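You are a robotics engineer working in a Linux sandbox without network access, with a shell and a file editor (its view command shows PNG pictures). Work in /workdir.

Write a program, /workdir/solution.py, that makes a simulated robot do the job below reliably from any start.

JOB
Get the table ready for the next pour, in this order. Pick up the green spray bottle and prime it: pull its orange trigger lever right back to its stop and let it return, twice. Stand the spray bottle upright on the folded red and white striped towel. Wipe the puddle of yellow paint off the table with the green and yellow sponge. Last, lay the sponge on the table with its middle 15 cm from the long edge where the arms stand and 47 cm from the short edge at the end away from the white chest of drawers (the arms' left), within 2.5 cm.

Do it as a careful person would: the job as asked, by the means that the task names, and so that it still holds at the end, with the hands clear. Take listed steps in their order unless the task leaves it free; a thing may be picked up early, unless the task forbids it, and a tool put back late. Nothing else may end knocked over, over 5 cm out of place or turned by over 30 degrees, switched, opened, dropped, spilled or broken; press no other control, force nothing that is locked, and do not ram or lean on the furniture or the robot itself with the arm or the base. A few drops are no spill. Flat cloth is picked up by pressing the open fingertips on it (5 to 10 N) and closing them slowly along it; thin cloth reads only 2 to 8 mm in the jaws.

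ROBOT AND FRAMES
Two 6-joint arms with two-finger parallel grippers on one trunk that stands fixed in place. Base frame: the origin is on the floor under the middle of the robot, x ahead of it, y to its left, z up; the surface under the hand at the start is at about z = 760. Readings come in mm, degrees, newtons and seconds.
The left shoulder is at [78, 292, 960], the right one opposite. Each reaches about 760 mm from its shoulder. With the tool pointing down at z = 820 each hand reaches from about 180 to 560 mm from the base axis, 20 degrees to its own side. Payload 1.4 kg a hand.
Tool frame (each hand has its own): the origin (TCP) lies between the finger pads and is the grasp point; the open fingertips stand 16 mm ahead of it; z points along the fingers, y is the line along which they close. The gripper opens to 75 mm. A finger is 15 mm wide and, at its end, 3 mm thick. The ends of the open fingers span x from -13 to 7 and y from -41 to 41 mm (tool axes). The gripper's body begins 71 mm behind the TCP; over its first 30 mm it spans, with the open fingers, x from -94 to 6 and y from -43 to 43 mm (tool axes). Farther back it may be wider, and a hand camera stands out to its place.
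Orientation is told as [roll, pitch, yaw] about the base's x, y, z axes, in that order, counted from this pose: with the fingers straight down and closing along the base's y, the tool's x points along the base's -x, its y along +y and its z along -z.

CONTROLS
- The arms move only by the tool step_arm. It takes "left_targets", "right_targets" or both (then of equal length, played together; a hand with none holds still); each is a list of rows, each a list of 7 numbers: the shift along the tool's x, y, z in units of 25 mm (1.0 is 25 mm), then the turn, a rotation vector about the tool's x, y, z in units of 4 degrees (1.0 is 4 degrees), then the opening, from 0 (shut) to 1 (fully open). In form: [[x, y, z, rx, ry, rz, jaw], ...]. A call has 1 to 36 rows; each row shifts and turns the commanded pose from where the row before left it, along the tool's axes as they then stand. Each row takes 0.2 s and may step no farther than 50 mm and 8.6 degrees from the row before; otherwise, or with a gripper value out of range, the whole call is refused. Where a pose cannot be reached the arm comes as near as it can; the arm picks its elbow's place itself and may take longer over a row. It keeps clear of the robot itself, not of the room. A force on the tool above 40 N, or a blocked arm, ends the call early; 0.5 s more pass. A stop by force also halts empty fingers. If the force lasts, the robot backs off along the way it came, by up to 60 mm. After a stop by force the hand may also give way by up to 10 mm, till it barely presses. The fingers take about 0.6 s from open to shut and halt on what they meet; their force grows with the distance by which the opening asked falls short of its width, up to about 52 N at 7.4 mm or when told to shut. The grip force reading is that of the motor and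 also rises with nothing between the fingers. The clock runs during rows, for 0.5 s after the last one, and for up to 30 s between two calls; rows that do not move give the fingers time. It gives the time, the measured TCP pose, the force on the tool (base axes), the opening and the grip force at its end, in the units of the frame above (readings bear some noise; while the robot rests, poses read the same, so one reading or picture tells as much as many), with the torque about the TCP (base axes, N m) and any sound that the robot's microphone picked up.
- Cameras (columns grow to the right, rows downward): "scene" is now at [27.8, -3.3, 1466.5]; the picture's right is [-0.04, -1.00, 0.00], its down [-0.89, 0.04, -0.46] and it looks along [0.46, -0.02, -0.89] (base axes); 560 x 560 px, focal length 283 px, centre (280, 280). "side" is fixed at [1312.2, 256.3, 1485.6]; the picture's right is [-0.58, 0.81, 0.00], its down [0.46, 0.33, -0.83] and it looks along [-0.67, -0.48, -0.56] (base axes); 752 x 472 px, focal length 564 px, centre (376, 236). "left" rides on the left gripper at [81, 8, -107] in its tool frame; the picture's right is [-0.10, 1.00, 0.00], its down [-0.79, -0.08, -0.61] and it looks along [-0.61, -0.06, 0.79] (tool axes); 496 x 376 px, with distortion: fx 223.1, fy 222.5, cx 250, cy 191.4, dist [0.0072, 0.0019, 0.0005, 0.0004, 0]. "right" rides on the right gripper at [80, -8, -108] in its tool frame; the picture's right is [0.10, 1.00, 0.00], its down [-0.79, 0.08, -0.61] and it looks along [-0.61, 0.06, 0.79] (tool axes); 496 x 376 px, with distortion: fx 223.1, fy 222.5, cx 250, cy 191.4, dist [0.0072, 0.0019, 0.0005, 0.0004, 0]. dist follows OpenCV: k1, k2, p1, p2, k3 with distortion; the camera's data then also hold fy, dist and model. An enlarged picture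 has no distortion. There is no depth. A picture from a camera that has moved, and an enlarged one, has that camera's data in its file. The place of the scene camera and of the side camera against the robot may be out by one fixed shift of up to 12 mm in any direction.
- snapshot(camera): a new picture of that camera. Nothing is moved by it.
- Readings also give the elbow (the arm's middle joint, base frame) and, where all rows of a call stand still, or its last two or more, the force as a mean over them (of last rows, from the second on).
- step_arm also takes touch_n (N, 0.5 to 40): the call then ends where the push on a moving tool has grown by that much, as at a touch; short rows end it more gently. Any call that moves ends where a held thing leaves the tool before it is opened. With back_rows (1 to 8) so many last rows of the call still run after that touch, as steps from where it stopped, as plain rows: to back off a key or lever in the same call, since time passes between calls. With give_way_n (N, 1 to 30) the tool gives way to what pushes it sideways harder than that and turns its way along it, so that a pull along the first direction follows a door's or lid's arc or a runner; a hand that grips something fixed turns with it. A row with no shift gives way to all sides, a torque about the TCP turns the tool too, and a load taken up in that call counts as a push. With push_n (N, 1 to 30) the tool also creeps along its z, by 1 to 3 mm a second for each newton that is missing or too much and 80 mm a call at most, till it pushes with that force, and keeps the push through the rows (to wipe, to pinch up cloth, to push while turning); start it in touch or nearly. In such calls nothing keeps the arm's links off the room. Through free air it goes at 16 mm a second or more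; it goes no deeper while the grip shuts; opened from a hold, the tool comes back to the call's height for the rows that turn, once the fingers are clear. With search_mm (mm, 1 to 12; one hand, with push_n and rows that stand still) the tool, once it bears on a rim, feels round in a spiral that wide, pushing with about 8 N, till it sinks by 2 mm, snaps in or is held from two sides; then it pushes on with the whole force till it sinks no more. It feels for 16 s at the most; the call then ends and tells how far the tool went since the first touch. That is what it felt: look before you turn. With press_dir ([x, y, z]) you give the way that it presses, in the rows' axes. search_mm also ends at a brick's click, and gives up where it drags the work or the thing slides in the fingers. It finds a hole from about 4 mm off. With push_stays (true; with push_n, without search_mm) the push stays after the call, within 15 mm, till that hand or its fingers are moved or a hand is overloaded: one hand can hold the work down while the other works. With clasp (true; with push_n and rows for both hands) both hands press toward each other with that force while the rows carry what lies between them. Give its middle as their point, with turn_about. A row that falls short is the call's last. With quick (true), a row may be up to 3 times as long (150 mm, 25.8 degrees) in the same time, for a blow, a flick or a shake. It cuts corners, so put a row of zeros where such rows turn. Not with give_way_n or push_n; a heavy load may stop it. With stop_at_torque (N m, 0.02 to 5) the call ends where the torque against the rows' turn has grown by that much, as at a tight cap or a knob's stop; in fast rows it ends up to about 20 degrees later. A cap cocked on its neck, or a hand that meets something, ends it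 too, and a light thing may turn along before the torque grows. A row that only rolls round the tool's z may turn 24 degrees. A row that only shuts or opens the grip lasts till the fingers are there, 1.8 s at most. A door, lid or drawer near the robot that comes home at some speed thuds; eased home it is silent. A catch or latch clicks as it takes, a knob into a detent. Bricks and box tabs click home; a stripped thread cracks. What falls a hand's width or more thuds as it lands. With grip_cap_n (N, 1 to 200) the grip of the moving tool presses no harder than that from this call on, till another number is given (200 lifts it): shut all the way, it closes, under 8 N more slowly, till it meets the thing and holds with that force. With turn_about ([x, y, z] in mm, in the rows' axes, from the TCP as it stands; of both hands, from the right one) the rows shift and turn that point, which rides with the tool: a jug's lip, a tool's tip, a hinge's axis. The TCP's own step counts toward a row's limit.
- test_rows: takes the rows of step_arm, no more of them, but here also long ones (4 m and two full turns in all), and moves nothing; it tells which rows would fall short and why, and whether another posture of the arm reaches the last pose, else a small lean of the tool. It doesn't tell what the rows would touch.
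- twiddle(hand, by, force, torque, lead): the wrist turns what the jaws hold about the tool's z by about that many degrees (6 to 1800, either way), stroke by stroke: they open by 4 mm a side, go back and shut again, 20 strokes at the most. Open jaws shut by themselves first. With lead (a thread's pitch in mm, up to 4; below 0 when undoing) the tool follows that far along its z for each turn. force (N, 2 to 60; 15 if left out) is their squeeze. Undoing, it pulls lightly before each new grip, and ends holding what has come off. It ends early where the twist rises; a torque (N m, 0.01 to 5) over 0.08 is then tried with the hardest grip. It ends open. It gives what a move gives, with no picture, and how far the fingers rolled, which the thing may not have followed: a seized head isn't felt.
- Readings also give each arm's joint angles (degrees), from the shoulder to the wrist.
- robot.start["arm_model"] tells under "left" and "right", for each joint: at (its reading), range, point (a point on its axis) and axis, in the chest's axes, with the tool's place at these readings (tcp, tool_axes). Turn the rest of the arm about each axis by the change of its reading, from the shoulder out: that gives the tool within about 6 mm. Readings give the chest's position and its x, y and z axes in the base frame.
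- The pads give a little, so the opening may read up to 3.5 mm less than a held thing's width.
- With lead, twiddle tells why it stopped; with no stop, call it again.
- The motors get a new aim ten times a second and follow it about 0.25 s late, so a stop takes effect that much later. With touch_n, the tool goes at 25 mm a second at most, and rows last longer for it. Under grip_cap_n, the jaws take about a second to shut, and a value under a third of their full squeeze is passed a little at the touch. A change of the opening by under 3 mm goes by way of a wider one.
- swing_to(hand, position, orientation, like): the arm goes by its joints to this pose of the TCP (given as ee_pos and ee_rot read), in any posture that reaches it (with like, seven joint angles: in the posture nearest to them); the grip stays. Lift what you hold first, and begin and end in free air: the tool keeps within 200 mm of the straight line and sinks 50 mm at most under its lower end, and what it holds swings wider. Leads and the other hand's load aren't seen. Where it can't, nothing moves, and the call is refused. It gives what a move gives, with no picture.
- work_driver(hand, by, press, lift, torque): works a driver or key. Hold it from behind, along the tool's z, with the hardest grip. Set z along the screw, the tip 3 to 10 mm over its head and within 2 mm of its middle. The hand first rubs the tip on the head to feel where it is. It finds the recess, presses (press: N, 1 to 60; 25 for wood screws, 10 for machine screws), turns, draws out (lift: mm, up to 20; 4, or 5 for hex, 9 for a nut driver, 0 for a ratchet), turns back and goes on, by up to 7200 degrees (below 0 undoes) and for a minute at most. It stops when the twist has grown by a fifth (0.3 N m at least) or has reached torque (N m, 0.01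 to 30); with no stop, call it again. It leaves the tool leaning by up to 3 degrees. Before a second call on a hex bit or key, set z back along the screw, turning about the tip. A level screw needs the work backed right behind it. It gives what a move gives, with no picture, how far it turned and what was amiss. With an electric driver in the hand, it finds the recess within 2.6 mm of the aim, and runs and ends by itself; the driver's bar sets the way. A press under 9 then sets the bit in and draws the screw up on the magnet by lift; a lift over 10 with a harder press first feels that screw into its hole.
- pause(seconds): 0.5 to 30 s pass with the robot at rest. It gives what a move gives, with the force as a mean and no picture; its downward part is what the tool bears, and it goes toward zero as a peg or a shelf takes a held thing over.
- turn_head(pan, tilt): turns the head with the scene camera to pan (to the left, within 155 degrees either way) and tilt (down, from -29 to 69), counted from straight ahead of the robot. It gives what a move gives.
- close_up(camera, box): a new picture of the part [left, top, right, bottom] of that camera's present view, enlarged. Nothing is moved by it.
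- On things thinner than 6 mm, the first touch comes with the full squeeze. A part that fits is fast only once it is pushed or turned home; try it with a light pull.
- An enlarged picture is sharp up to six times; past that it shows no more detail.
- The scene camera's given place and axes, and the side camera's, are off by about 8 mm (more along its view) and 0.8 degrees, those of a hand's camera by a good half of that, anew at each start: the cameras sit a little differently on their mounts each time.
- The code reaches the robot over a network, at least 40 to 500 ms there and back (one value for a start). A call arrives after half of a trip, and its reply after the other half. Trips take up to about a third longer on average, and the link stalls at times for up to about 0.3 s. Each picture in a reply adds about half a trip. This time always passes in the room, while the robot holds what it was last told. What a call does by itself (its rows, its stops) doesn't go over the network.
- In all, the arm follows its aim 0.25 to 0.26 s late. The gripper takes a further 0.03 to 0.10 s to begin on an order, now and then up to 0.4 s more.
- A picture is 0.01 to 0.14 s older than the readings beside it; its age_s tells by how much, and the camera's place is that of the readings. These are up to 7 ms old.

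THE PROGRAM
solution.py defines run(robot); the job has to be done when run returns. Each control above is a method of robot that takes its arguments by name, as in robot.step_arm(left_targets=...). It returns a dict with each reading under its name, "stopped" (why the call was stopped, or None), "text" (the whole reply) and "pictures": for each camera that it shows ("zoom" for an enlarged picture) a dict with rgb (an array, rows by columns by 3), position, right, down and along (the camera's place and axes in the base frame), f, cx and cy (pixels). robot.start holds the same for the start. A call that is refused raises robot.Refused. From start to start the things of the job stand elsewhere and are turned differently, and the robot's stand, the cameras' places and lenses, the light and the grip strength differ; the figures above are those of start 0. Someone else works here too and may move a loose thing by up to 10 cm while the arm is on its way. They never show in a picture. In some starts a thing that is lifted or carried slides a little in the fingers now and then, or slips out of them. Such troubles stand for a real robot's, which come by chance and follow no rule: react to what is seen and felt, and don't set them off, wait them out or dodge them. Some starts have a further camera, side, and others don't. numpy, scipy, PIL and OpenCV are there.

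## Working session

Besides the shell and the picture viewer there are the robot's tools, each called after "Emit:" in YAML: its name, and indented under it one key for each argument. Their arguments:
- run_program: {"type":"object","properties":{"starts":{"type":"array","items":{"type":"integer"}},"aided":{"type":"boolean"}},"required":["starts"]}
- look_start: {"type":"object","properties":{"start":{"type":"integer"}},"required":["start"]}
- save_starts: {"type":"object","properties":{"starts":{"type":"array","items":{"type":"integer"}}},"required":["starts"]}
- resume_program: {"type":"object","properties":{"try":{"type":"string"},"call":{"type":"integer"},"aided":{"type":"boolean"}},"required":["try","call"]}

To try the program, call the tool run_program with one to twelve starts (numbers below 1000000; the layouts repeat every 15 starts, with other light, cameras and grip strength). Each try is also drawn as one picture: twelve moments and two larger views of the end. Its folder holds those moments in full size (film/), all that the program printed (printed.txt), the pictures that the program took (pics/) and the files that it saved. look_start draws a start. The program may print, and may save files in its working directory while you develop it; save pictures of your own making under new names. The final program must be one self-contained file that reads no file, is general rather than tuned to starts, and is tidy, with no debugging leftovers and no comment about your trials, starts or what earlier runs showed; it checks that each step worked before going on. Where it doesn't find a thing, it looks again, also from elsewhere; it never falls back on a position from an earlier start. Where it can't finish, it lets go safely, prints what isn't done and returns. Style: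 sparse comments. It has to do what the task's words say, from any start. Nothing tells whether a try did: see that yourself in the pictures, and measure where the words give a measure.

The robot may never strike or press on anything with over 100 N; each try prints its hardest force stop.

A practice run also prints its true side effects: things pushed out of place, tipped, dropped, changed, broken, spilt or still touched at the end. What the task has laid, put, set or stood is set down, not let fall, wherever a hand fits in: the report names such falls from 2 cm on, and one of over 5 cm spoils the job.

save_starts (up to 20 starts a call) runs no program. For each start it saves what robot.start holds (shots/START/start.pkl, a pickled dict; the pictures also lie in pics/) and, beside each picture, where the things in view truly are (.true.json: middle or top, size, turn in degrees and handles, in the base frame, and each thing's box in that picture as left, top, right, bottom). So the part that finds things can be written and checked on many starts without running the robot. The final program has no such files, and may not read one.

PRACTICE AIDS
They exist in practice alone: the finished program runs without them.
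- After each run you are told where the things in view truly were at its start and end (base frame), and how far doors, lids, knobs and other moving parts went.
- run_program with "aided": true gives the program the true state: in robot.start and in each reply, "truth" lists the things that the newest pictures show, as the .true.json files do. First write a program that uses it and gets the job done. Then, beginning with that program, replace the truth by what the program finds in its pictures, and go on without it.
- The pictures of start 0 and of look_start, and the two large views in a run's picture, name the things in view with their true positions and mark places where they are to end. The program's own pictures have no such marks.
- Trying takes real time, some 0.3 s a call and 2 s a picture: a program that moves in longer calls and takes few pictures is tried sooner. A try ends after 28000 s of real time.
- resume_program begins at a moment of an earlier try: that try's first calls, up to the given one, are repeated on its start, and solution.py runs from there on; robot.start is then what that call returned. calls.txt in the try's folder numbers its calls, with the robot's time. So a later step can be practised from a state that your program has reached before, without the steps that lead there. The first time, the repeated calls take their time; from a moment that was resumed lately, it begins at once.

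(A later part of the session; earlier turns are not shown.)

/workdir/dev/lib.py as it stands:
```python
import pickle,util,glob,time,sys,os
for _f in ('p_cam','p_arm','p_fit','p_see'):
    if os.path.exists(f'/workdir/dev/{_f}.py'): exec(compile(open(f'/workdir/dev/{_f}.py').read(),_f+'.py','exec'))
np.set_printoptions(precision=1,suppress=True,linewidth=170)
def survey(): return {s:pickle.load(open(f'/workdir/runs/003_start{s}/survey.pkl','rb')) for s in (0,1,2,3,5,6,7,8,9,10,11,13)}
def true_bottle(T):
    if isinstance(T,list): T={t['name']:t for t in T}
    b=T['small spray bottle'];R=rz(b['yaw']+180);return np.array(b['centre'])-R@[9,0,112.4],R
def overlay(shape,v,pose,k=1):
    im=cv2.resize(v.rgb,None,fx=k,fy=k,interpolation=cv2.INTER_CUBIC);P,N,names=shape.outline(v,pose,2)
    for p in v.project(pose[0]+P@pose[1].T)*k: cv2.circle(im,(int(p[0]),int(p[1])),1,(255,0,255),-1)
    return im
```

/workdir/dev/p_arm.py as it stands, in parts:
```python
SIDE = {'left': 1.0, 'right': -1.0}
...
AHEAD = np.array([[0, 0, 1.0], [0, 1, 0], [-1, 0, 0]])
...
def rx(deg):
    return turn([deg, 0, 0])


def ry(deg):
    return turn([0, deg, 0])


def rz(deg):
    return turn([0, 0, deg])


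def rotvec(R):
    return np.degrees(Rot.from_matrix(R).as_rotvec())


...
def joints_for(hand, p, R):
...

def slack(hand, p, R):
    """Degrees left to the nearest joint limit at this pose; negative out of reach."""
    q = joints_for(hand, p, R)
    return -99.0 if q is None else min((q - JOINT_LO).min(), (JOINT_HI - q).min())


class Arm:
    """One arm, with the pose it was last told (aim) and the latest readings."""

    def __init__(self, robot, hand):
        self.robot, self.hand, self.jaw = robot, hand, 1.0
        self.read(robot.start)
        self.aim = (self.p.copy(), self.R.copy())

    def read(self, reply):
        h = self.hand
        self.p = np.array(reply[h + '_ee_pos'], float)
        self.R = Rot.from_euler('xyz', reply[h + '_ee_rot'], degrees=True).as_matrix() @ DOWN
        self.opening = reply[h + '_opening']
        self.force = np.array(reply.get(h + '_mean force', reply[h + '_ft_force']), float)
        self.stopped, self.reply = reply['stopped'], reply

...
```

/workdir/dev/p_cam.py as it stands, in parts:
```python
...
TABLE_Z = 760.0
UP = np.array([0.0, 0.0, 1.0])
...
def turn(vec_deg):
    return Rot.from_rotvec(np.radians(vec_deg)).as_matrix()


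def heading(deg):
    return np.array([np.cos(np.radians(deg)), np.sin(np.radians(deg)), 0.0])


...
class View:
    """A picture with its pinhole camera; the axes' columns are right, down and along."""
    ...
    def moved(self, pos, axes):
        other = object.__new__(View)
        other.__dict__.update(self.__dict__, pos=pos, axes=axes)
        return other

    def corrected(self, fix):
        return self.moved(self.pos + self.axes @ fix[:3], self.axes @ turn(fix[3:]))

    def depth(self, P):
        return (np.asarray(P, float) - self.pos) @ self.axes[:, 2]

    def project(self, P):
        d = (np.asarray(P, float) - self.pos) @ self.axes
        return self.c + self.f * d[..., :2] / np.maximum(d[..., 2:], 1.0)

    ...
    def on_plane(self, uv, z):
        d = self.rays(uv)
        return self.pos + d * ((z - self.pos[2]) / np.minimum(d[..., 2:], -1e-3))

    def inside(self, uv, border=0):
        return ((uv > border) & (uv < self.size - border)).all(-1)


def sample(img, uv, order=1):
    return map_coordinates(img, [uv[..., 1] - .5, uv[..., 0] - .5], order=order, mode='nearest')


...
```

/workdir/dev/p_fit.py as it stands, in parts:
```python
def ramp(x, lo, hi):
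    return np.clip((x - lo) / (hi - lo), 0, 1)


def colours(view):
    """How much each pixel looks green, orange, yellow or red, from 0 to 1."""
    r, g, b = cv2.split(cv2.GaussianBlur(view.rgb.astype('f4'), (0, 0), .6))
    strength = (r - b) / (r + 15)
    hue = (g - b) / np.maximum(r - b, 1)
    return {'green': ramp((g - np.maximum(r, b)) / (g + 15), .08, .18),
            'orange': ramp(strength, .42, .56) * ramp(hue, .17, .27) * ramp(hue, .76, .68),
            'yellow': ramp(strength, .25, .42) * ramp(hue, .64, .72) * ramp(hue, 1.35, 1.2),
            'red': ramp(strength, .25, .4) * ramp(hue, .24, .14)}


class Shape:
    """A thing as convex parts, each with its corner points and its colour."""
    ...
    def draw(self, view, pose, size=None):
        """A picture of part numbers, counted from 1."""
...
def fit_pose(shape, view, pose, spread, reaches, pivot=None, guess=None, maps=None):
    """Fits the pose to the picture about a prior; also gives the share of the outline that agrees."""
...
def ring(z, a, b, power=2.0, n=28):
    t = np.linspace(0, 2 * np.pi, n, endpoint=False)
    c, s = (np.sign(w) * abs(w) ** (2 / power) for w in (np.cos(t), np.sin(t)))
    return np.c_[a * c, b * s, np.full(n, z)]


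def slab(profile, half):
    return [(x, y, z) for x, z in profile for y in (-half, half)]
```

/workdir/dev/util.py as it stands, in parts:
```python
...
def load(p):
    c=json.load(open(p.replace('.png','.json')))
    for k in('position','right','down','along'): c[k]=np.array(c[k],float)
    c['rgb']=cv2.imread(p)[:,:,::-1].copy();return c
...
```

View /workdir/view/a.png

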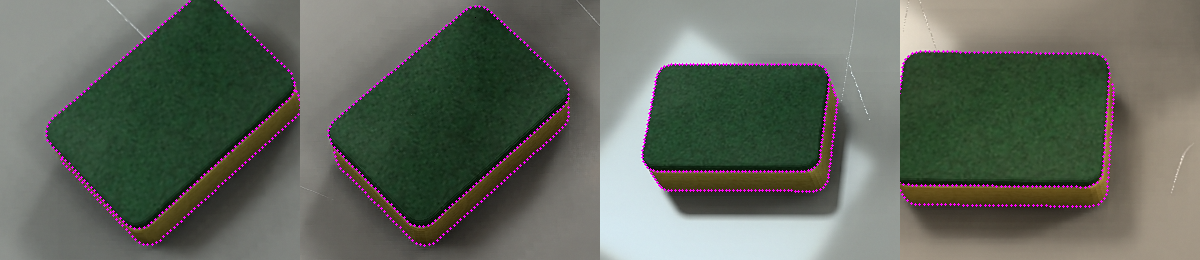

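```bash
cd /workdir/dev; cat > p_see.py <<'E'


def tube(z0, z1, r):
    return np.vstack([ring(z0, r, r, n=16), ring(z1, r, r, n=16)])


def pad(z0, z1):
    t = np.radians(np.arange(11.25, 360, 22.5))
    xy = np.c_[np.sign(np.cos(t)) * 38.8 + 8.2 * np.cos(t), np.sign(np.sin(t)) * 24 + 8.2 * np.sin(t)]
    return [(x, y, z) for x, y in xy for z in (z0, z1)]


def bottle_shape(pull=0.0):
    """Origin under the neck, x toward the nozzle; pull is the trigger's angle."""
    pivot = np.array([35.5, 0, 203])

    def lever(profile):
        return pivot + (slab(profile, 6.6) - pivot) @ ry(pull).T

    body = [ring(0, 36.2, 21.3, 2.6), ring(5, 40.2, 25.3, 2.6), ring(80, 40.2, 25.3, 2.6),
            ring(100, 31.7, 20.5, 2.6), ring(128, 17.3, 16.1, 2.3), ring(137, 13.1, 13.1)]
    return Shape([('green', np.vstack(body)),
                  ('green', tube(135, 162, 13.1)),
                  ('orange', tube(162, 180, 16.2)),
                  ('orange', tube(180, 192, 10.4)),
                  (None, slab([(-20, 191), (10, 191), (44.2, 200), (44.2, 225), (-20, 225)], 12.5)),
                  (None, slab([(-20, 191), (-34, 186), (-39, 189), (-28, 221), (-20, 225)], 12.5)),
                  ('orange', slab([(44.2, 205.7), (57, 205.7), (57, 220.2), (44.2, 220.2)], 7.6)),
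                  ('orange', lever([(38.4, 203), (30.1, 203), (46, 175.2), (39.7, 175.2)])),
                  ('orange', lever([(46, 175.2), (39.7, 175.2), (43.3, 156), (38, 156)]))])


def finger_shape():
    end = np.array([(5.8, 37.5, 16), (-6, 37.5, 16), (5.8, 39.9, 16), (-6, 39.9, 16), (-12, 37.5, 0), (6, 37.5, 0),
                    (6, 43, 0), (-30.4, 37.5, -16), (6, 37.5, -16), (6, 45.9, -16)])
    root = np.array([(-30.4, 37.5, -15), (6, 37.5, -15), (6, 45.9, -15), (-71, 36, -35), (6, 36, -35), (6, 66, -35)])
    return Shape([(colour, V * [1, side, 1]) for colour, V in (('dark', end), (None, root)) for side in (1, -1)])


BOTTLE = bottle_shape()
BOTTLE.stances = [(np.zeros(3), np.eye(3))] + [(25.5 * UP, rx(roll)) for roll in (90, -90)]
BOTTLE.middle, BOTTLE.radius = np.array([0, 0, 112.0]), 125
SPONGE = Shape([('green', pad(11, 16)), ('yellow', pad(-13, 11))])
SPONGE.stances = [(16 * UP, np.eye(3)), (16 * UP, rx(180)), (33 * UP, rx(90))]
SPONGE.middle, SPONGE.radius = np.zeros(3), 62
FINGERS = finger_shape()


def middle(shape, pose):
    return pose[0] + pose[1] @ shape.middle


def calibrate_hand(view, p, R):
    """A hand camera's mounting error, from its own open fingers; also how well they fitted."""
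    img = cv2.GaussianBlur(view.rgb.astype('f4'), (0, 0), .7)
    uv = view.project(p + np.array([[-15, y, z] for y in (-45, 45) for z in (-25, -20, -15)]) @ R.T).astype(int)
    d = img - np.median(img[uv[:, 1], uv[:, 0]], 0)
    maps = {'dark': ramp(np.maximum(d.mean(-1), 0) + 1.5 * np.ptp(d, axis=-1), 45, 25)}
    (o, _), share = fit_pose(FINGERS, view, (p, R), (4, 4, 4, .01, .01, .01), (18, 14, 8, 5, 3), view.pos, maps=maps)
    return np.r_[(p - o) @ view.axes, 0, 0, 0], share


def in_work_area(P):
    return (P[..., 0] > 130) & (np.hypot(P[..., 0], P[..., 1]) < 860) & (abs(P[..., 1]) < 560)


def window(view, P, radius_mm, mm_per_px):
    """The part of the picture round P, resampled to a given scale, as a view of its own."""
    k = view.depth(P) / view.f[0] / mm_per_px
    side = int(2 * radius_mm / mm_per_px)
    part = view.moved(view.pos, view.axes)
    origin = view.project(P) * k - side / 2
    M = np.array([[k, 0, (k - 1) / 2 - origin[0]], [0, k, (k - 1) / 2 - origin[1]]])
    source = cv2.GaussianBlur(view.rgb, (0, 0), .35 / k) if k < .8 else view.rgb
    part.rgb = cv2.warpAffine(source, M, (side, side), flags=cv2.INTER_LINEAR)
    part.f, part.c, part.size = view.f * k, view.c * k - origin, np.array([side, side])
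    return part


def match_near(shape, view, P, poses, roam):
    """Of the poses, each free to slide by roam, the one whose colours best match the picture."""
    scale = 2.5
    part = window(view, P, shape.radius * 1.3 + roam, scale)
    maps, border = colours(part), int(roam / scale)
    names = np.array(['air'] + [str(colour) for colour, _, _ in shape.parts])
    best = (-np.inf, None)
    for pose in poses:
        drawn = names[shape.draw(part, pose)[border:-border, border:-border]]
        score = 0
        for name, weight in (('green', 1.0), ('orange', .5), ('yellow', .4)):
            mask = (drawn == name).astype('f4')
            if mask.sum() > 4:
                halo = cv2.dilate(mask, np.ones((7, 7), 'u1')) - mask
                template = mask / mask.sum() - .8 * halo / halo.sum()
                score = score + weight * cv2.matchTemplate(maps[name], template, cv2.TM_CCORR)
        if np.ndim(score) and score.max() > best[0]:
            centre = middle(shape, pose)
            slide = np.array(np.unravel_index(score.argmax(), score.shape))[::-1] - border
            best = (score.max(), (pose[0] + part.on_plane(part.project(centre) + slide, centre[2]) - centre, pose[1]))
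    return best


def resting_poses(shape, view, uv, floor, step):
    poses = []
    for lift, R0 in shape.stances:
        for yaw in range(0, 360, step):
            R = rz(yaw) @ R0
            poses.append((view.on_plane(uv, floor + (lift + R @ shape.middle)[2]) - R @ shape.middle, R))
    return poses


def candidates(shape, view):
    """Likely resting poses of the thing in a wide view, the best first."""
    maps = colours(view)
    mask = maps['green'] > .5
    if shape is SPONGE:
        mask |= maps['yellow'] > .5
    count, _, stats, centres = cv2.connectedComponentsWithStats(mask.astype('u1'))
    found = []
    for i in range(1, count):
        P = view.on_plane(centres[i], TABLE_Z + 30)
        if in_work_area(P) and 500 < stats[i, 4] * (view.depth(P) / view.f[0]) ** 2 < 30000:
            found.append(match_near(shape, view, P, resting_poses(shape, view, centres[i], TABLE_Z, 20), 80))
    return [pose for score, pose in sorted(found, key=lambda f: -f[0]) if score > .3]


def fit_resting(shape, view, pose):
    """The exact pose of a resting thing in a close view."""
    P = middle(shape, pose)
    _, pose = match_near(shape, view, P, resting_poses(shape, view, view.project(P), TABLE_Z, 12), 30)
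    if pose is None:
        return None, 0.0
    lean = .05 if abs(pose[1][2, 2]) > .9 else 2
    return fit_pose(shape, view, pose, (15, 15, .5, lean, lean, 15), (16, 12, 8, 5, 4), middle(shape, pose))


def top_view(view, img, z, mm_per_px, x_range, y_range):
    X, Y = np.meshgrid(np.arange(*x_range, mm_per_px), np.arange(*y_range, mm_per_px))
    P = np.stack([X, Y, np.full(X.shape, z)], -1)
    uv = view.project(P)
    return P, sample(img, uv) * view.inside(uv, 1)


def find_towel(view):
    """The middle of the patch of red stripes, and how much of a whole towel it makes."""
    P, red = top_view(view, colours(view)['red'], TABLE_Z + 17, 2.0, (100, 900), (-650, 650))
    red = (red > .4) & in_work_area(P)
    count, labels = cv2.connectedComponents(cv2.morphologyEx(red.astype('u1'), cv2.MORPH_CLOSE, np.ones((19, 19), 'u1')))
    best = (None, 0.0)
    for i in range(1, count):
        patch = labels == i
        centre, sides, _ = cv2.minAreaRect(P[patch & red][:, :2].astype('f4')) if (patch & red).sum() > 100 else (0, (0, 0), 0)
        whole = min(sides) / 150
        if 0 < max(sides) < 200 and whole > best[1] and .12 < red[patch].mean() < .7:
            best = (np.r_[centre, TABLE_Z + 17], whole)
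    return best


def paint_marks(view, near, radius, hidden=()):
    """Blobs of yellow paint on the table round a place, largest first, as points 1.5 mm apart."""
    yellow = colours(view)['yellow']
    for shape, pose in hidden:
        grow = 2 * int(5 * view.f[0] / view.depth(pose[0])) + 3
        yellow[cv2.dilate(shape.draw(view, pose), np.ones((grow, grow), 'u1')) > 0] = 0
    P, seen = top_view(view, yellow, TABLE_Z + 1, 1.5, near[0] + np.array([-radius, radius]), near[1] + np.array([-radius, radius]))
    count, labels = cv2.connectedComponents(((seen > .5) & in_work_area(P)).astype('u1'))
    return sorted((P[labels == i] for i in range(1, count)), key=len, reverse=True)
E
cat > t17.py <<'E'
from lib import *
S=survey();CAL=pickle.load(open('cal.pkl','rb'))
for s,d in S.items():
    v=View(d['scene']).corrected(CAL[s][0]);T=d['truth'];t0=time.time()
    c=candidates(BOTTLE,v);tb=true_bottle(T);out=[s,len(c)]
    out+=[np.r_[(c[0][0]-tb[0])[:2],rotvec(c[0][1]@tb[1].T)[2]]]
    p,sh=fit_resting(BOTTLE,View(d['bottle']).corrected(CAL[s][0]),c[0]);out+=[np.r_[(p[0]-tb[0])[:2],rotvec(p[1]@tb[1].T)[2]],round(sh,2)]
    c=candidates(SPONGE,v);out+=['|',len(c),(c[0][0]-T['sponge']['centre'])]
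    p,sh=fit_resting(SPONGE,View(d['sponge']).corrected(CAL[s][0]),c[0]);out+=[p[0]-T['sponge']['centre'],round(sh,2)]
    t,w=find_towel(v);t2,w2=find_towel(View(d['towel']).corrected(CAL[s][0]));out+=['|',(t-T['folded tea towel']['centre'])[:2],round(w,2),(t2-T['folded tea towel']['centre'])[:2],round(w2,2)]
    m=paint_marks(v,np.array([500,0]),500,[(SPONGE,p)]);out+=['|',[(len(a),a.mean(0)[:2].astype(int).tolist()) for a in m[:3]],round(time.time()-t0,1)]
    print(*out)
E
python3 t17.py
```

```text
0 2 [  3.4  -3.6 -15. ] [ 0.2  0.4 -0.5] 0.9 | 3 [ 2.5 -1.3  0. ] [ 0.5 -0.9 -0.4] 1.0 | [-19.6   0.7] 0.26 [-7.5  5.5] 0.97 | [(1304, [445, 161]), (36, [314, -318]), (33, [594, 53])] 3.3Traceback (most recent call last):
  File "/workdir/dev/t17.py", line 10, in <module>
    t,w=find_towel(v);t2,w2=find_towel(View(d['towel']).corrected(CAL[s][0]));out+=['|',(t-T['folded tea towel']['centre'])[:2],round(w,2),(t2-T['folded tea towel']['centre'])[:2],round(w2,2)]
                                                                                         ~^~~~~~~~~~~~~~~~~~~~~~~~~~~~~~~~
TypeError: unsupported operand type(s) for -: 'NoneType' and 'list'
```

```bash
cd /workdir/dev; python3 - <<'E'
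s=open('p_fit.py').read()
s=s.replace(""",
            'red': ramp(strength, .25, .4) * ramp(hue, .24, .14)}""","}").replace("green, orange, yellow or red","green, orange or yellow")
open('p_fit.py','w').write(s)
s=open('p_see.py').read()
s=s.replace('''def find_towel(view):''','''def balanced(view):
    """The picture in floats, scaled so that the table top reads 1, 1, 1."""
    img = view.rgb.astype('f4')
    flat = img[::3, ::3].reshape(-1, 3)
    plain = flat[(np.ptp(flat, axis=1) < .3 * flat.max(1)) & (flat.max(1) < 245)]
    return img / np.median(plain[plain.sum(1) >= np.percentile(plain.sum(1), 75)], 0)


def find_towel(view):''')
s=s.replace('''    P, red = top_view(view, colours(view)['red'], TABLE_Z + 17, 2.0, (100, 900), (-650, 650))
''','''    r, g, b = cv2.split(balanced(view))
    red = ramp((r - g) / (r + .1), .06, .2) * (abs(g - b) < .4 * (r - g)) * (r > .35)
    P, red = top_view(view, red, TABLE_Z + 17, 2.0, (100, 900), (-650, 650))
''')
s+='''

def find_table(views):
    """The table's near left corner and the heading of its near long edge (to the right), or None."""
    masks = []
    for view in views:
        img = balanced(view)
        level = img.mean(-1)
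        like = ((np.ptp(img, axis=-1) < .07 * level) & (level > .62)) | (level > 1.15)
        masks.append(like.astype('f4'))

    def edge_score(base, along, inward, offsets):
        P = base + offsets[:, None, None] * inward + along[None]
        total = 0
        for view, mask in zip(views, masks):
            def table(depths):
                uv = view.project(P[None] + np.array(depths)[:, None, None, None] * inward)
                return np.where(view.inside(uv, 2), sample(mask, uv, 0), np.nan)
            total = np.fmax(total, table((5, 20, 45, 80)).min(0) * (1 - table((-8, -20, -40)).max(0)))
        return total.sum(1)

    base, best = TABLE_Z * UP, (0, None, None)
    for yaw in np.arange(-160, -19, 1.5):
        offsets = np.arange(20, 460, 6.0)
        score = edge_score(base, np.arange(-700, 1200, 25.0)[:, None] * heading(yaw), heading(yaw + 90), offsets)
        best = max(best, (score.max(), yaw, offsets[score.argmax()]), key=lambda b: b[0])
    support, yaw, offset = best
    if support < 10:
        return None
    base = base + offset * heading(yaw + 90)
    offsets = np.arange(-1100, 0, 4.0)
    score = edge_score(base, np.arange(10, 720, 10.0)[:, None] * heading(yaw + 90), heading(yaw), offsets)
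    return (base + offsets[score.argmax()] * heading(yaw), yaw, support, score.max()) if score.max() >= 10 else None
'''
open('p_see.py','w').write(s)
E
python3 t17.py; cat > t18.py <<'E'
from lib import *
S=survey();CAL=pickle.load(open('cal.pkl','rb'))
for s,d in S.items():
    V=[View(d['scene']).corrected(CAL[s][0]),View(d['left']).corrected(CAL[s][1])];t0=time.time()
    t=d['truth']['table front edge'];u=heading(t['yaw']);nn=heading(t['yaw']+90);o=np.array(t['top'])-120*nn-920*u
    r=find_table(V);print(s,r and (np.array([(r[0]-o)@u,(r[0]-o)@nn,r[1]-t['yaw']]),r[2:]),round(time.time()-t0,1))
E
python3 t18.py
```

```text
0 2 [  3.4  -3.6 -15. ] [ 0.2  0.4 -0.5] 0.9 | 3 [ 2.5 -1.3  0. ] [ 0.5 -0.9 -0.4] 1.0 | [-5.8  5.4] 0.98 [-6.5  5.5] 0.98 | [(1304, [445, 161]), (36, [314, -318]), (33, [594, 53])] 3.5
1 2 [ 2.7 -1.  -2. ] [-0.7  0.8  0.2] 0.92 | 3 [-0.2  1.6  0. ] [ 1.  -0.8 -0.4] 1.0 | [-6.9  5.7] 0.98 [-7.7  5.1] 0.98 | [(1230, [445, 231]), (48, [501, 24]), (23, [311, -287])] 3.2
2 2 [2.2 5.1 9. ] [-1.6 -1.2 -0.1] 0.86 | 2 [ 0.9 -3.7  0. ] [-1.2 -2.6 -0.3] 1.0 | [-6.   3.6] 0.97 [-5.4  3.7] 0.96 | [(272, [534, 73]), (177, [467, 87]), (121, [529, 125])] 3.2
3 2 [0.6 4.2 8. ] [-0.9  0.1  0.1] 0.85 | 3 [0.7 0.5 0. ] [ 0.3 -0.2 -0.2] 1.0 | [-5.   4.9] 0.98 [-6.7  5. ] 0.97 | [(1385, [445, 161]), (93, [547, -7]), (31, [315, -318])] 3.1
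5 2 [  3.6  -2.8 -12. ] [-0.6 -0.8  0.3] 0.89 | 3 [-2.4 -1.1  0. ] [-0.4 -1.6 -0.2] 1.0 | [-6.   3.4] 0.96 [-5.1  3.9] 0.95 | [(801, [574, 108]), (55, [532, 64])] 3.1
6 2 [ 1.9  2.2 11. ] [-2.2  0.7 -0.6] 0.92 | 3 [-2.1 -1.2  0. ] [-1.  -1.3 -0.6] 1.0 | [-4.2  6.3] 0.97 [-4.   6.9] 0.97 | [(1277, [578, 148]), (44, [561, 33]), (4, [263, -316])] 3.2
7 2 [1.6 1.2 8. ] [-0.1  0.6  0.7] 0.83 | 3 [-1.2 -1.   0. ] [-1.  -1.3 -0.5] 1.0 | [-3.7  5.9] 0.98 [-3.9  5.5] 0.97 | [(1194, [578, 98]), (59, [774, -18]), (30, [728, 114])] 3.1
8 2 [0.8 4.4 4. ] [0.1 2.2 0.5] 0.77 | 3 [-2.  -0.3  0. ] [-1.1 -0.4 -0.7] 1.0 | [-6.2  7.3] 0.95 [-5.8  7. ] 0.95 | [(1375, [527, 99]), (137, [556, -110]), (18, [679, 115])] 3.2
9 3 [2.4 0.6 0. ] [-0.8 -0.  -0. ] 0.83 | 4 [ 1.8 -1.   0. ] [ 0.6 -0.7 -0.2] 1.0 | [-3.8  2.6] 0.96 [-2.9  2.4] 0.95 | [(1283, [480, 98]), (124, [493, 3]), (13, [807, -275])] 3.8
10 2 [4.9 1.7 4. ] [-0.7  0.8  0.6] 0.8 | 3 [ 1.1 -0.7  0. ] [ 0.1 -0.8 -0.7] 1.0 | [-3.7  2.4] 0.96 [-4.   2.9] 0.96 | [(1418, [529, 98]), (109, [506, 4]), (12, [773, -370])] 3.1
11 3 [ 2.3 -3.   6. ] [ 0.7  0.4 -0.6] 0.86 | 4 [1.4 0.6 0. ] [-0.  -1.7 -0.8] 1.0 | [-4.7  1.4] 0.96 [-4.9  1.7] 0.96 | [(555, [493, 143]), (203, [756, -314]), (64, [389, 92])] 3.8
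13 2 [ 4.5 -0.8 -7. ] [-1.4  0.   0.6] 0.86 | 3 [-0.9 -2.4  0. ] [-1.4 -2.5 -1. ] 1.0 | [-8.  2.] 0.95 [-7.1  2.2] 0.95 | [(1382, [527, 147]), (56, [422, 71]), (51, [780, -310])] 3.2
0 (array([18.6, -9.9,  0.5]), (np.float32(40.0), np.float32(15.0))) 0.6
1 (array([ 24.3, -12.5,   0.5]), (np.float32(38.0), np.float32(21.0))) 0.6
2 (array([ 18. , -10.2,   0.5]), (np.float32(51.0), np.float32(45.0))) 0.6
3 (array([14.6, -9.9,  0.5]), (np.float32(40.0), np.float32(16.0))) 0.6
5 (array([21.5, -6.2,  0.5]), (np.float32(51.0), np.float32(47.0))) 0.6
6 (array([19.5, -6.7,  0.5]), (np.float32(52.0), np.float32(45.0))) 0.6
7 (array([21.5, -6.2,  0.5]), (np.float32(48.0), np.float32(43.0))) 0.6
8 (array([ 18. , -10.2,   0.5]), (np.float32(51.0), np.float32(45.0))) 0.6
9 (array([14.4, -2.3,  0.5]), (np.float32(40.0), np.float32(45.0))) 0.6
10 (array([22. , -4.2,  0.5]), (np.float32(44.0), np.float32(44.0))) 0.6
11 (array([20.4, -2.7,  0.5]), (np.float32(46.0), np.float32(43.0))) 0.6
13 (array([ 24. , -10.6,   0.5]), (np.float32(47.0), np.float32(46.0))) 0.6
```

```bash
cd /workdir/dev; python3 - <<'E'
s=open('p_arm.py').read()
s=s[:s.index('class Arm:')]
s=s.replace('''def slack(hand''','''def pose_at(hand, q):
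    s = SIDE[hand]
    R = rz(-s * q[0])
    p = np.array([60, 300 * s, 960.0]) + 20 * R[:, 0]
    for bend, link in ((q[1], (0, 0, 264)), (q[2] - 90, (245, 0, 60)), (q[3], (74, 0, 0))):
        R = R @ ry(bend)
        p = p + R @ link
    R = R @ rz(s * (q[4] - 90)) @ rx(-s * q[5])
    return p + R @ [166.3, 0, -44], R @ AHEAD


def slack(hand''')
open('p_arm.py','w').write(s)
E
cat > t19.py <<'E'
from lib import *
np.set_printoptions(precision=2)
E=pickle.load(open('../runs/004_start5/exp.pkl','rb'))
for k,dp,dw in(('rl',[-11.5,-12.7,-38.9],[-4.8,5.1,-.1]),('sp',[-12.8,-11.4,-51],[-6.6,7.2,-.1])):
    p,R,_=E[k]['arms']['right'];q=joints_for('right',p,R);qa=joints_for('right',p-dp,turn(dw).T@R)
    J=np.array([pose_at('right',q+d)[0]-pose_at('right',q)[0] for d in np.eye(6)*.01]).T/np.radians(.01)/1000
    tau=J.T@[0,0,-5.5];print(q,q-qa,tau,tau/np.radians(q-qa))
E
python3 t19.py
```

```text
[40.69 17.8  94.19 20.   81.14 -6.48] [-0.17  1.63  2.26  3.15  0.13 -0.28] [ 0.    2.63  2.19  0.82  0.08 -0.  ] [-0.   92.35 55.56 14.85 32.44  0.9 ]
[ 42.38   1.12 109.42  14.46  90.34   0.45] [0.08 2.48 1.94 5.35 0.17 0.07] [ 0.    2.35  2.32  0.94 -0.   -0.  ] [ 0.   54.32 68.53 10.11 -0.7  -0.65]
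```

```bash
cd /workdir; ls -la . dev runs view; cat dev/p_cam.py
```

```text
.:
total 48
drwxr-xr-x  8 agent agent  4096 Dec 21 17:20 .
drwxr-xr-x 22 root  root   4096 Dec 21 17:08 ..
drwxr-xr-x  2 agent agent  4096 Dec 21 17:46 dev
drwxr-xr-x  2 agent agent  4096 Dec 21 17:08 pics
drwxr-xr-x 16 agent agent  4096 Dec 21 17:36 runs
drwxr-xr-x 22 agent agent  4096 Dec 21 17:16 shots
-rw-r--r--  1 agent agent 12567 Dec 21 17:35 solution.py
drwxr-xr-x  3 agent agent  4096 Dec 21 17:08 start0
drwxr-xr-x  2 agent agent  4096 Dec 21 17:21 view

dev:
total 22340
drwxr-xr-x 2 agent agent     4096 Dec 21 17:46 .
drwxr-xr-x 8 agent agent     4096 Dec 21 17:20 ..
-rw-r--r-- 1 agent agent     1837 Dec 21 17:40 bundle.py
-rw-r--r-- 1 agent agent     2042 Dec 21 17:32 cal.pkl
-rw-r--r-- 1 agent agent     1852 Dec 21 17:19 e1.py
-rw-r--r-- 1 agent agent     1295 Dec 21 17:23 e2.py
-rw-r--r-- 1 agent agent     2203 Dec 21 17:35 e3.py
-rw-r--r-- 1 agent agent     1997 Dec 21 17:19 kin.py
-rw-r--r-- 1 agent agent     1113 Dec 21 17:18 kin0.py
-rw-r--r-- 1 agent agent      517 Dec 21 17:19 kin0x.py
-rw-r--r-- 1 agent agent      804 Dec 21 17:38 lib.py
-rw-r--r-- 1 agent agent 22705479 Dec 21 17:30 marks.pkl
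-rw-r--r-- 1 agent agent      812 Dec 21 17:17 montage.py
-rw-r--r-- 1 agent agent     2112 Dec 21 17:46 p_arm.py
-rw-r--r-- 1 agent agent     5654 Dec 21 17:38 p_cam.py
-rw-r--r-- 1 agent agent     6435 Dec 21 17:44 p_fit.py
-rw-r--r-- 1 agent agent    10118 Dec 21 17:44 p_see.py
-rw-r--r-- 1 agent agent      340 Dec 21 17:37 show.py
-rw-r--r-- 1 agent agent      544 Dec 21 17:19 t1.py
-rw-r--r-- 1 agent agent      210 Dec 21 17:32 t10.py
-rw-r--r-- 1 agent agent     1061 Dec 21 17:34 t11.py
-rw-r--r-- 1 agent agent      650 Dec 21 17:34 t12.py
-rw-r--r-- 1 agent agent     3678 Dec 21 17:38 t13.py
-rw-r--r-- 1 agent agent      636 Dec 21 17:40 t14.py
-rw-r--r-- 1 agent agent     1481 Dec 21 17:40 t15.py
-rw-r--r-- 1 agent agent      896 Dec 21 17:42 t16.py
-rw-r--r-- 1 agent agent      983 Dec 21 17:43 t17.py
-rw-r--r-- 1 agent agent      418 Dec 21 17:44 t18.py
-rw-r--r-- 1 agent agent      476 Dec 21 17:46 t19.py
-rw-r--r-- 1 agent agent      524 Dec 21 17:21 t2.py
-rw-r--r-- 1 agent agent      194 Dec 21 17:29 t3.py
-rw-r--r-- 1 agent agent      738 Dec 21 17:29 t4.py
-rw-r--r-- 1 agent agent      530 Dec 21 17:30 t5.py
-rw-r--r-- 1 agent agent      555 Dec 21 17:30 t6.py
-rw-r--r-- 1 agent agent     1267 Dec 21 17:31 t7.py
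-rw-r--r-- 1 agent agent     1033 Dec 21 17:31 t8.py
-rw-r--r-- 1 agent agent     1095 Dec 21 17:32 t9.py
-rw-r--r-- 1 agent agent     1103 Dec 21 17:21 util.py

runs:
total 64
drwxr-xr-x 16 agent agent 4096 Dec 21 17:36 .
drwxr-xr-x  8 agent agent 4096 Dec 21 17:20 ..
drwxr-xr-x  4 agent agent 4096 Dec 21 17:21 002_start4
drwxr-xr-x  4 agent agent 4096 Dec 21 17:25 003_start0
drwxr-xr-x  4 agent agent 4096 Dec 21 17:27 003_start1
drwxr-xr-x  4 agent agent 4096 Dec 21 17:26 003_start10
drwxr-xr-x  4 agent agent 4096 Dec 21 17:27 003_start11
drwxr-xr-x  4 agent agent 4096 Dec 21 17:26 003_start13
drwxr-xr-x  4 agent agent 4096 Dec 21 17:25 003_start2
drwxr-xr-x  4 agent agent 4096 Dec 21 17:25 003_start3
drwxr-xr-x  4 agent agent 4096 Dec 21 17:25 003_start5
drwxr-xr-x  4 agent agent 4096 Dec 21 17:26 003_start6
drwxr-xr-x  4 agent agent 4096 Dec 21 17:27 003_start7
drwxr-xr-x  4 agent agent 4096 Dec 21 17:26 003_start8
drwxr-xr-x  4 agent agent 4096 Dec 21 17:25 003_start9
drwxr-xr-x  4 agent agent 4096 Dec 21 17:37 004_start5

view:
total 8748
drwxr-xr-x 2 agent agent    4096 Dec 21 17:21 .
drwxr-xr-x 8 agent agent    4096 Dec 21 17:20 ..
-rw-r--r-- 1 agent agent  394316 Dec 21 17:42 a.png
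-rw-r--r-- 1 agent agent 2811721 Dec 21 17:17 m0.png
-rw-r--r-- 1 agent agent 2900517 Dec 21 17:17 m12.png
-rw-r--r-- 1 agent agent 2832101 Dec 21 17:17 m6.png
import cv2
import numpy as np
from scipy.ndimage import gaussian_filter1d, map_coordinates
from scipy.optimize import least_squares
from scipy.spatial import ConvexHull
from scipy.spatial.transform import Rotation as Rot

TABLE_Z = 760.0
UP = np.array([0.0, 0.0, 1.0])
PLATE = dict(back=-74.8, front=163.8, half=427.5, z=860.0)


def unit(v):
    return np.asarray(v, float) / np.linalg.norm(v)


def turn(vec_deg):
    return Rot.from_rotvec(np.radians(vec_deg)).as_matrix()


def heading(deg):
    return np.array([np.cos(np.radians(deg)), np.sin(np.radians(deg)), 0.0])


def azimuth(v):
    return float(np.degrees(np.arctan2(v[1], v[0])))


def wrap(deg, period=360.0):
    return (deg + period / 2) % period - period / 2


class View:
    """A picture with its pinhole camera; the axes' columns are right, down and along."""

    def __init__(self, pic):
        self.rgb = np.ascontiguousarray(pic['rgb'])
        self.pos = np.array(pic['position'], float)
        self.axes = Rot.from_matrix(np.array([pic['right'], pic['down'], pic['along']], float).T).as_matrix()
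        self.f = np.array([pic['f'], pic.get('fy', pic['f'])], float)
        self.c = np.array([pic['cx'], pic['cy']], float)
        if pic.get('dist') is not None:
            K = np.array([[self.f[0], 0, self.c[0] - .5], [0, self.f[1], self.c[1] - .5], [0, 0, 1]])
            self.rgb = cv2.undistort(self.rgb, K, np.array(pic['dist'], float))
        self.size = np.array(self.rgb.shape[1::-1])

    def moved(self, pos, axes):
        other = object.__new__(View)
        other.__dict__.update(self.__dict__, pos=pos, axes=axes)
        return other

    def corrected(self, fix):
        return self.moved(self.pos + self.axes @ fix[:3], self.axes @ turn(fix[3:]))

    def depth(self, P):
        return (np.asarray(P, float) - self.pos) @ self.axes[:, 2]

    def project(self, P):
        d = (np.asarray(P, float) - self.pos) @ self.axes
        return self.c + self.f * d[..., :2] / np.maximum(d[..., 2:], 1.0)

    def rays(self, uv):
        xy = (np.asarray(uv, float) - self.c) / self.f
        return np.concatenate([xy, np.ones_like(xy[..., :1])], -1) @ self.axes.T

    def on_plane(self, uv, z):
        d = self.rays(uv)
        return self.pos + d * ((z - self.pos[2]) / np.minimum(d[..., 2:], -1e-3))

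    def inside(self, uv, border=0):
        return ((uv > border) & (uv < self.size - border)).all(-1)


def sample(img, uv, order=1):
    return map_coordinates(img, [uv[..., 1] - .5, uv[..., 0] - .5], order=order, mode='nearest')


def trace_edge(view, img, a, b, outward, reach, least):
    """Pixels of the straight edge near the line a-b at which img rises outward."""
    P = a + np.linspace(0, 1, 120)[:, None] * (b - a)
    uv = view.project(P)
    keep = view.inside(uv, reach + 3) & (view.depth(P) > 100)
    if keep.sum() < 12:
        return np.zeros((0, 2))
    P, uv = P[keep], uv[keep]
    t = unit(uv[-1] - uv[0])
    n = np.array([-t[1], t[0]])
    n *= np.sign(n @ (view.project(P[0] + outward) - uv[0]))
    offs = np.arange(-reach - 2, reach + 2.01, .25)
    rise = gaussian_filter1d(sample(img, uv[:, None] + offs[:, None] * n), 3, axis=1, order=1) * 4
    vote = np.clip(rise / least, 0, None) ** .5
    rows, s = np.arange(len(uv)), (uv - uv[0]) @ t / np.linalg.norm(uv[-1] - uv[0])
    ends = np.arange(8, len(offs) - 8, 2)
    cols = np.rint(ends[:, None, None] * (1 - s) + ends[None, :, None] * s).astype(int)
    best = cols.reshape(-1, len(s))[np.minimum(vote, 1 + .2 * vote)[rows, cols].sum(-1).argmax()]
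    found = []
    for i, k in zip(rows, best):
        k += rise[i, k - 5:k + 6].argmax() - 5
        lo, mid, hi = rise[i, k - 1:k + 2]
        if mid > least and mid >= max(lo, hi):
            found.append(uv[i] + n * (offs[k] + .125 * (lo - hi) / min(lo - 2 * mid + hi, -1e-6)))
    return np.array(found).reshape(-1, 2)


def off_line(view, uv, a, b):
    """Signed pixel distances of uv from the picture of the line a-b."""
    n = np.cross(a - view.pos, b - view.pos) @ view.axes
    return (view.rays(uv) @ view.axes) @ n / np.linalg.norm(n[:2]) * view.f[0]


def plate_edges():
    back, front, half, z = (PLATE[k] for k in ('back', 'front', 'half', 'z'))
    c = np.array([[back, half, z], [back, -half, z], [front, -half, z], [front, half, z]])
    return [(c[i], c[(i + 1) % 4], heading(180 + 90 * i)) for i in range(4)]


def robust_fit(misfit, x, spread, scales):
    """Least squares about the prior x +- spread, with outliers weighted down step by step."""
    x0, weight = np.array(x, float), 1.0
    for scale in scales:
        x = least_squares(lambda y: np.r_[misfit(y) * weight / .5, (y - x0) / spread], x, x_scale=spread).x
        weight = 1 / np.sqrt(1 + (misfit(x) / scale) ** 2)
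    return x


def calibrate(view, prior=np.zeros(6), spread=(7, 7, 11, .6, .6, .6)):
    """The head camera's pose error, from the outline of the robot's own base plate."""
    edges, spread = plate_edges(), np.array(spread, float)
    warm = view.rgb.astype('f4') @ np.array([1.3, .4, -.7], 'f4')
    plain = view.rgb.astype('f4') @ np.array([.6, .4, 0], 'f4')
    fix = prior
    for img, reach, which in ((warm, 15, (0, 1, 3)), (warm, 5, range(4)), (plain, 2, range(4))):
        marks = {k: trace_edge(view.corrected(fix), img, *edges[k], reach, 5.0) for k in which}

        def misfit(x):
            return np.concatenate([off_line(view.corrected(x), uv, *edges[k][:2]) for k, uv in marks.items()])

        fix = robust_fit(misfit, prior, spread, (2, 1, .5, .3, .3))
    support = [int((abs(off_line(view.corrected(fix), marks[k], *edges[k][:2])) < .5).sum()) for k in range(4)]
    return fix, support
```

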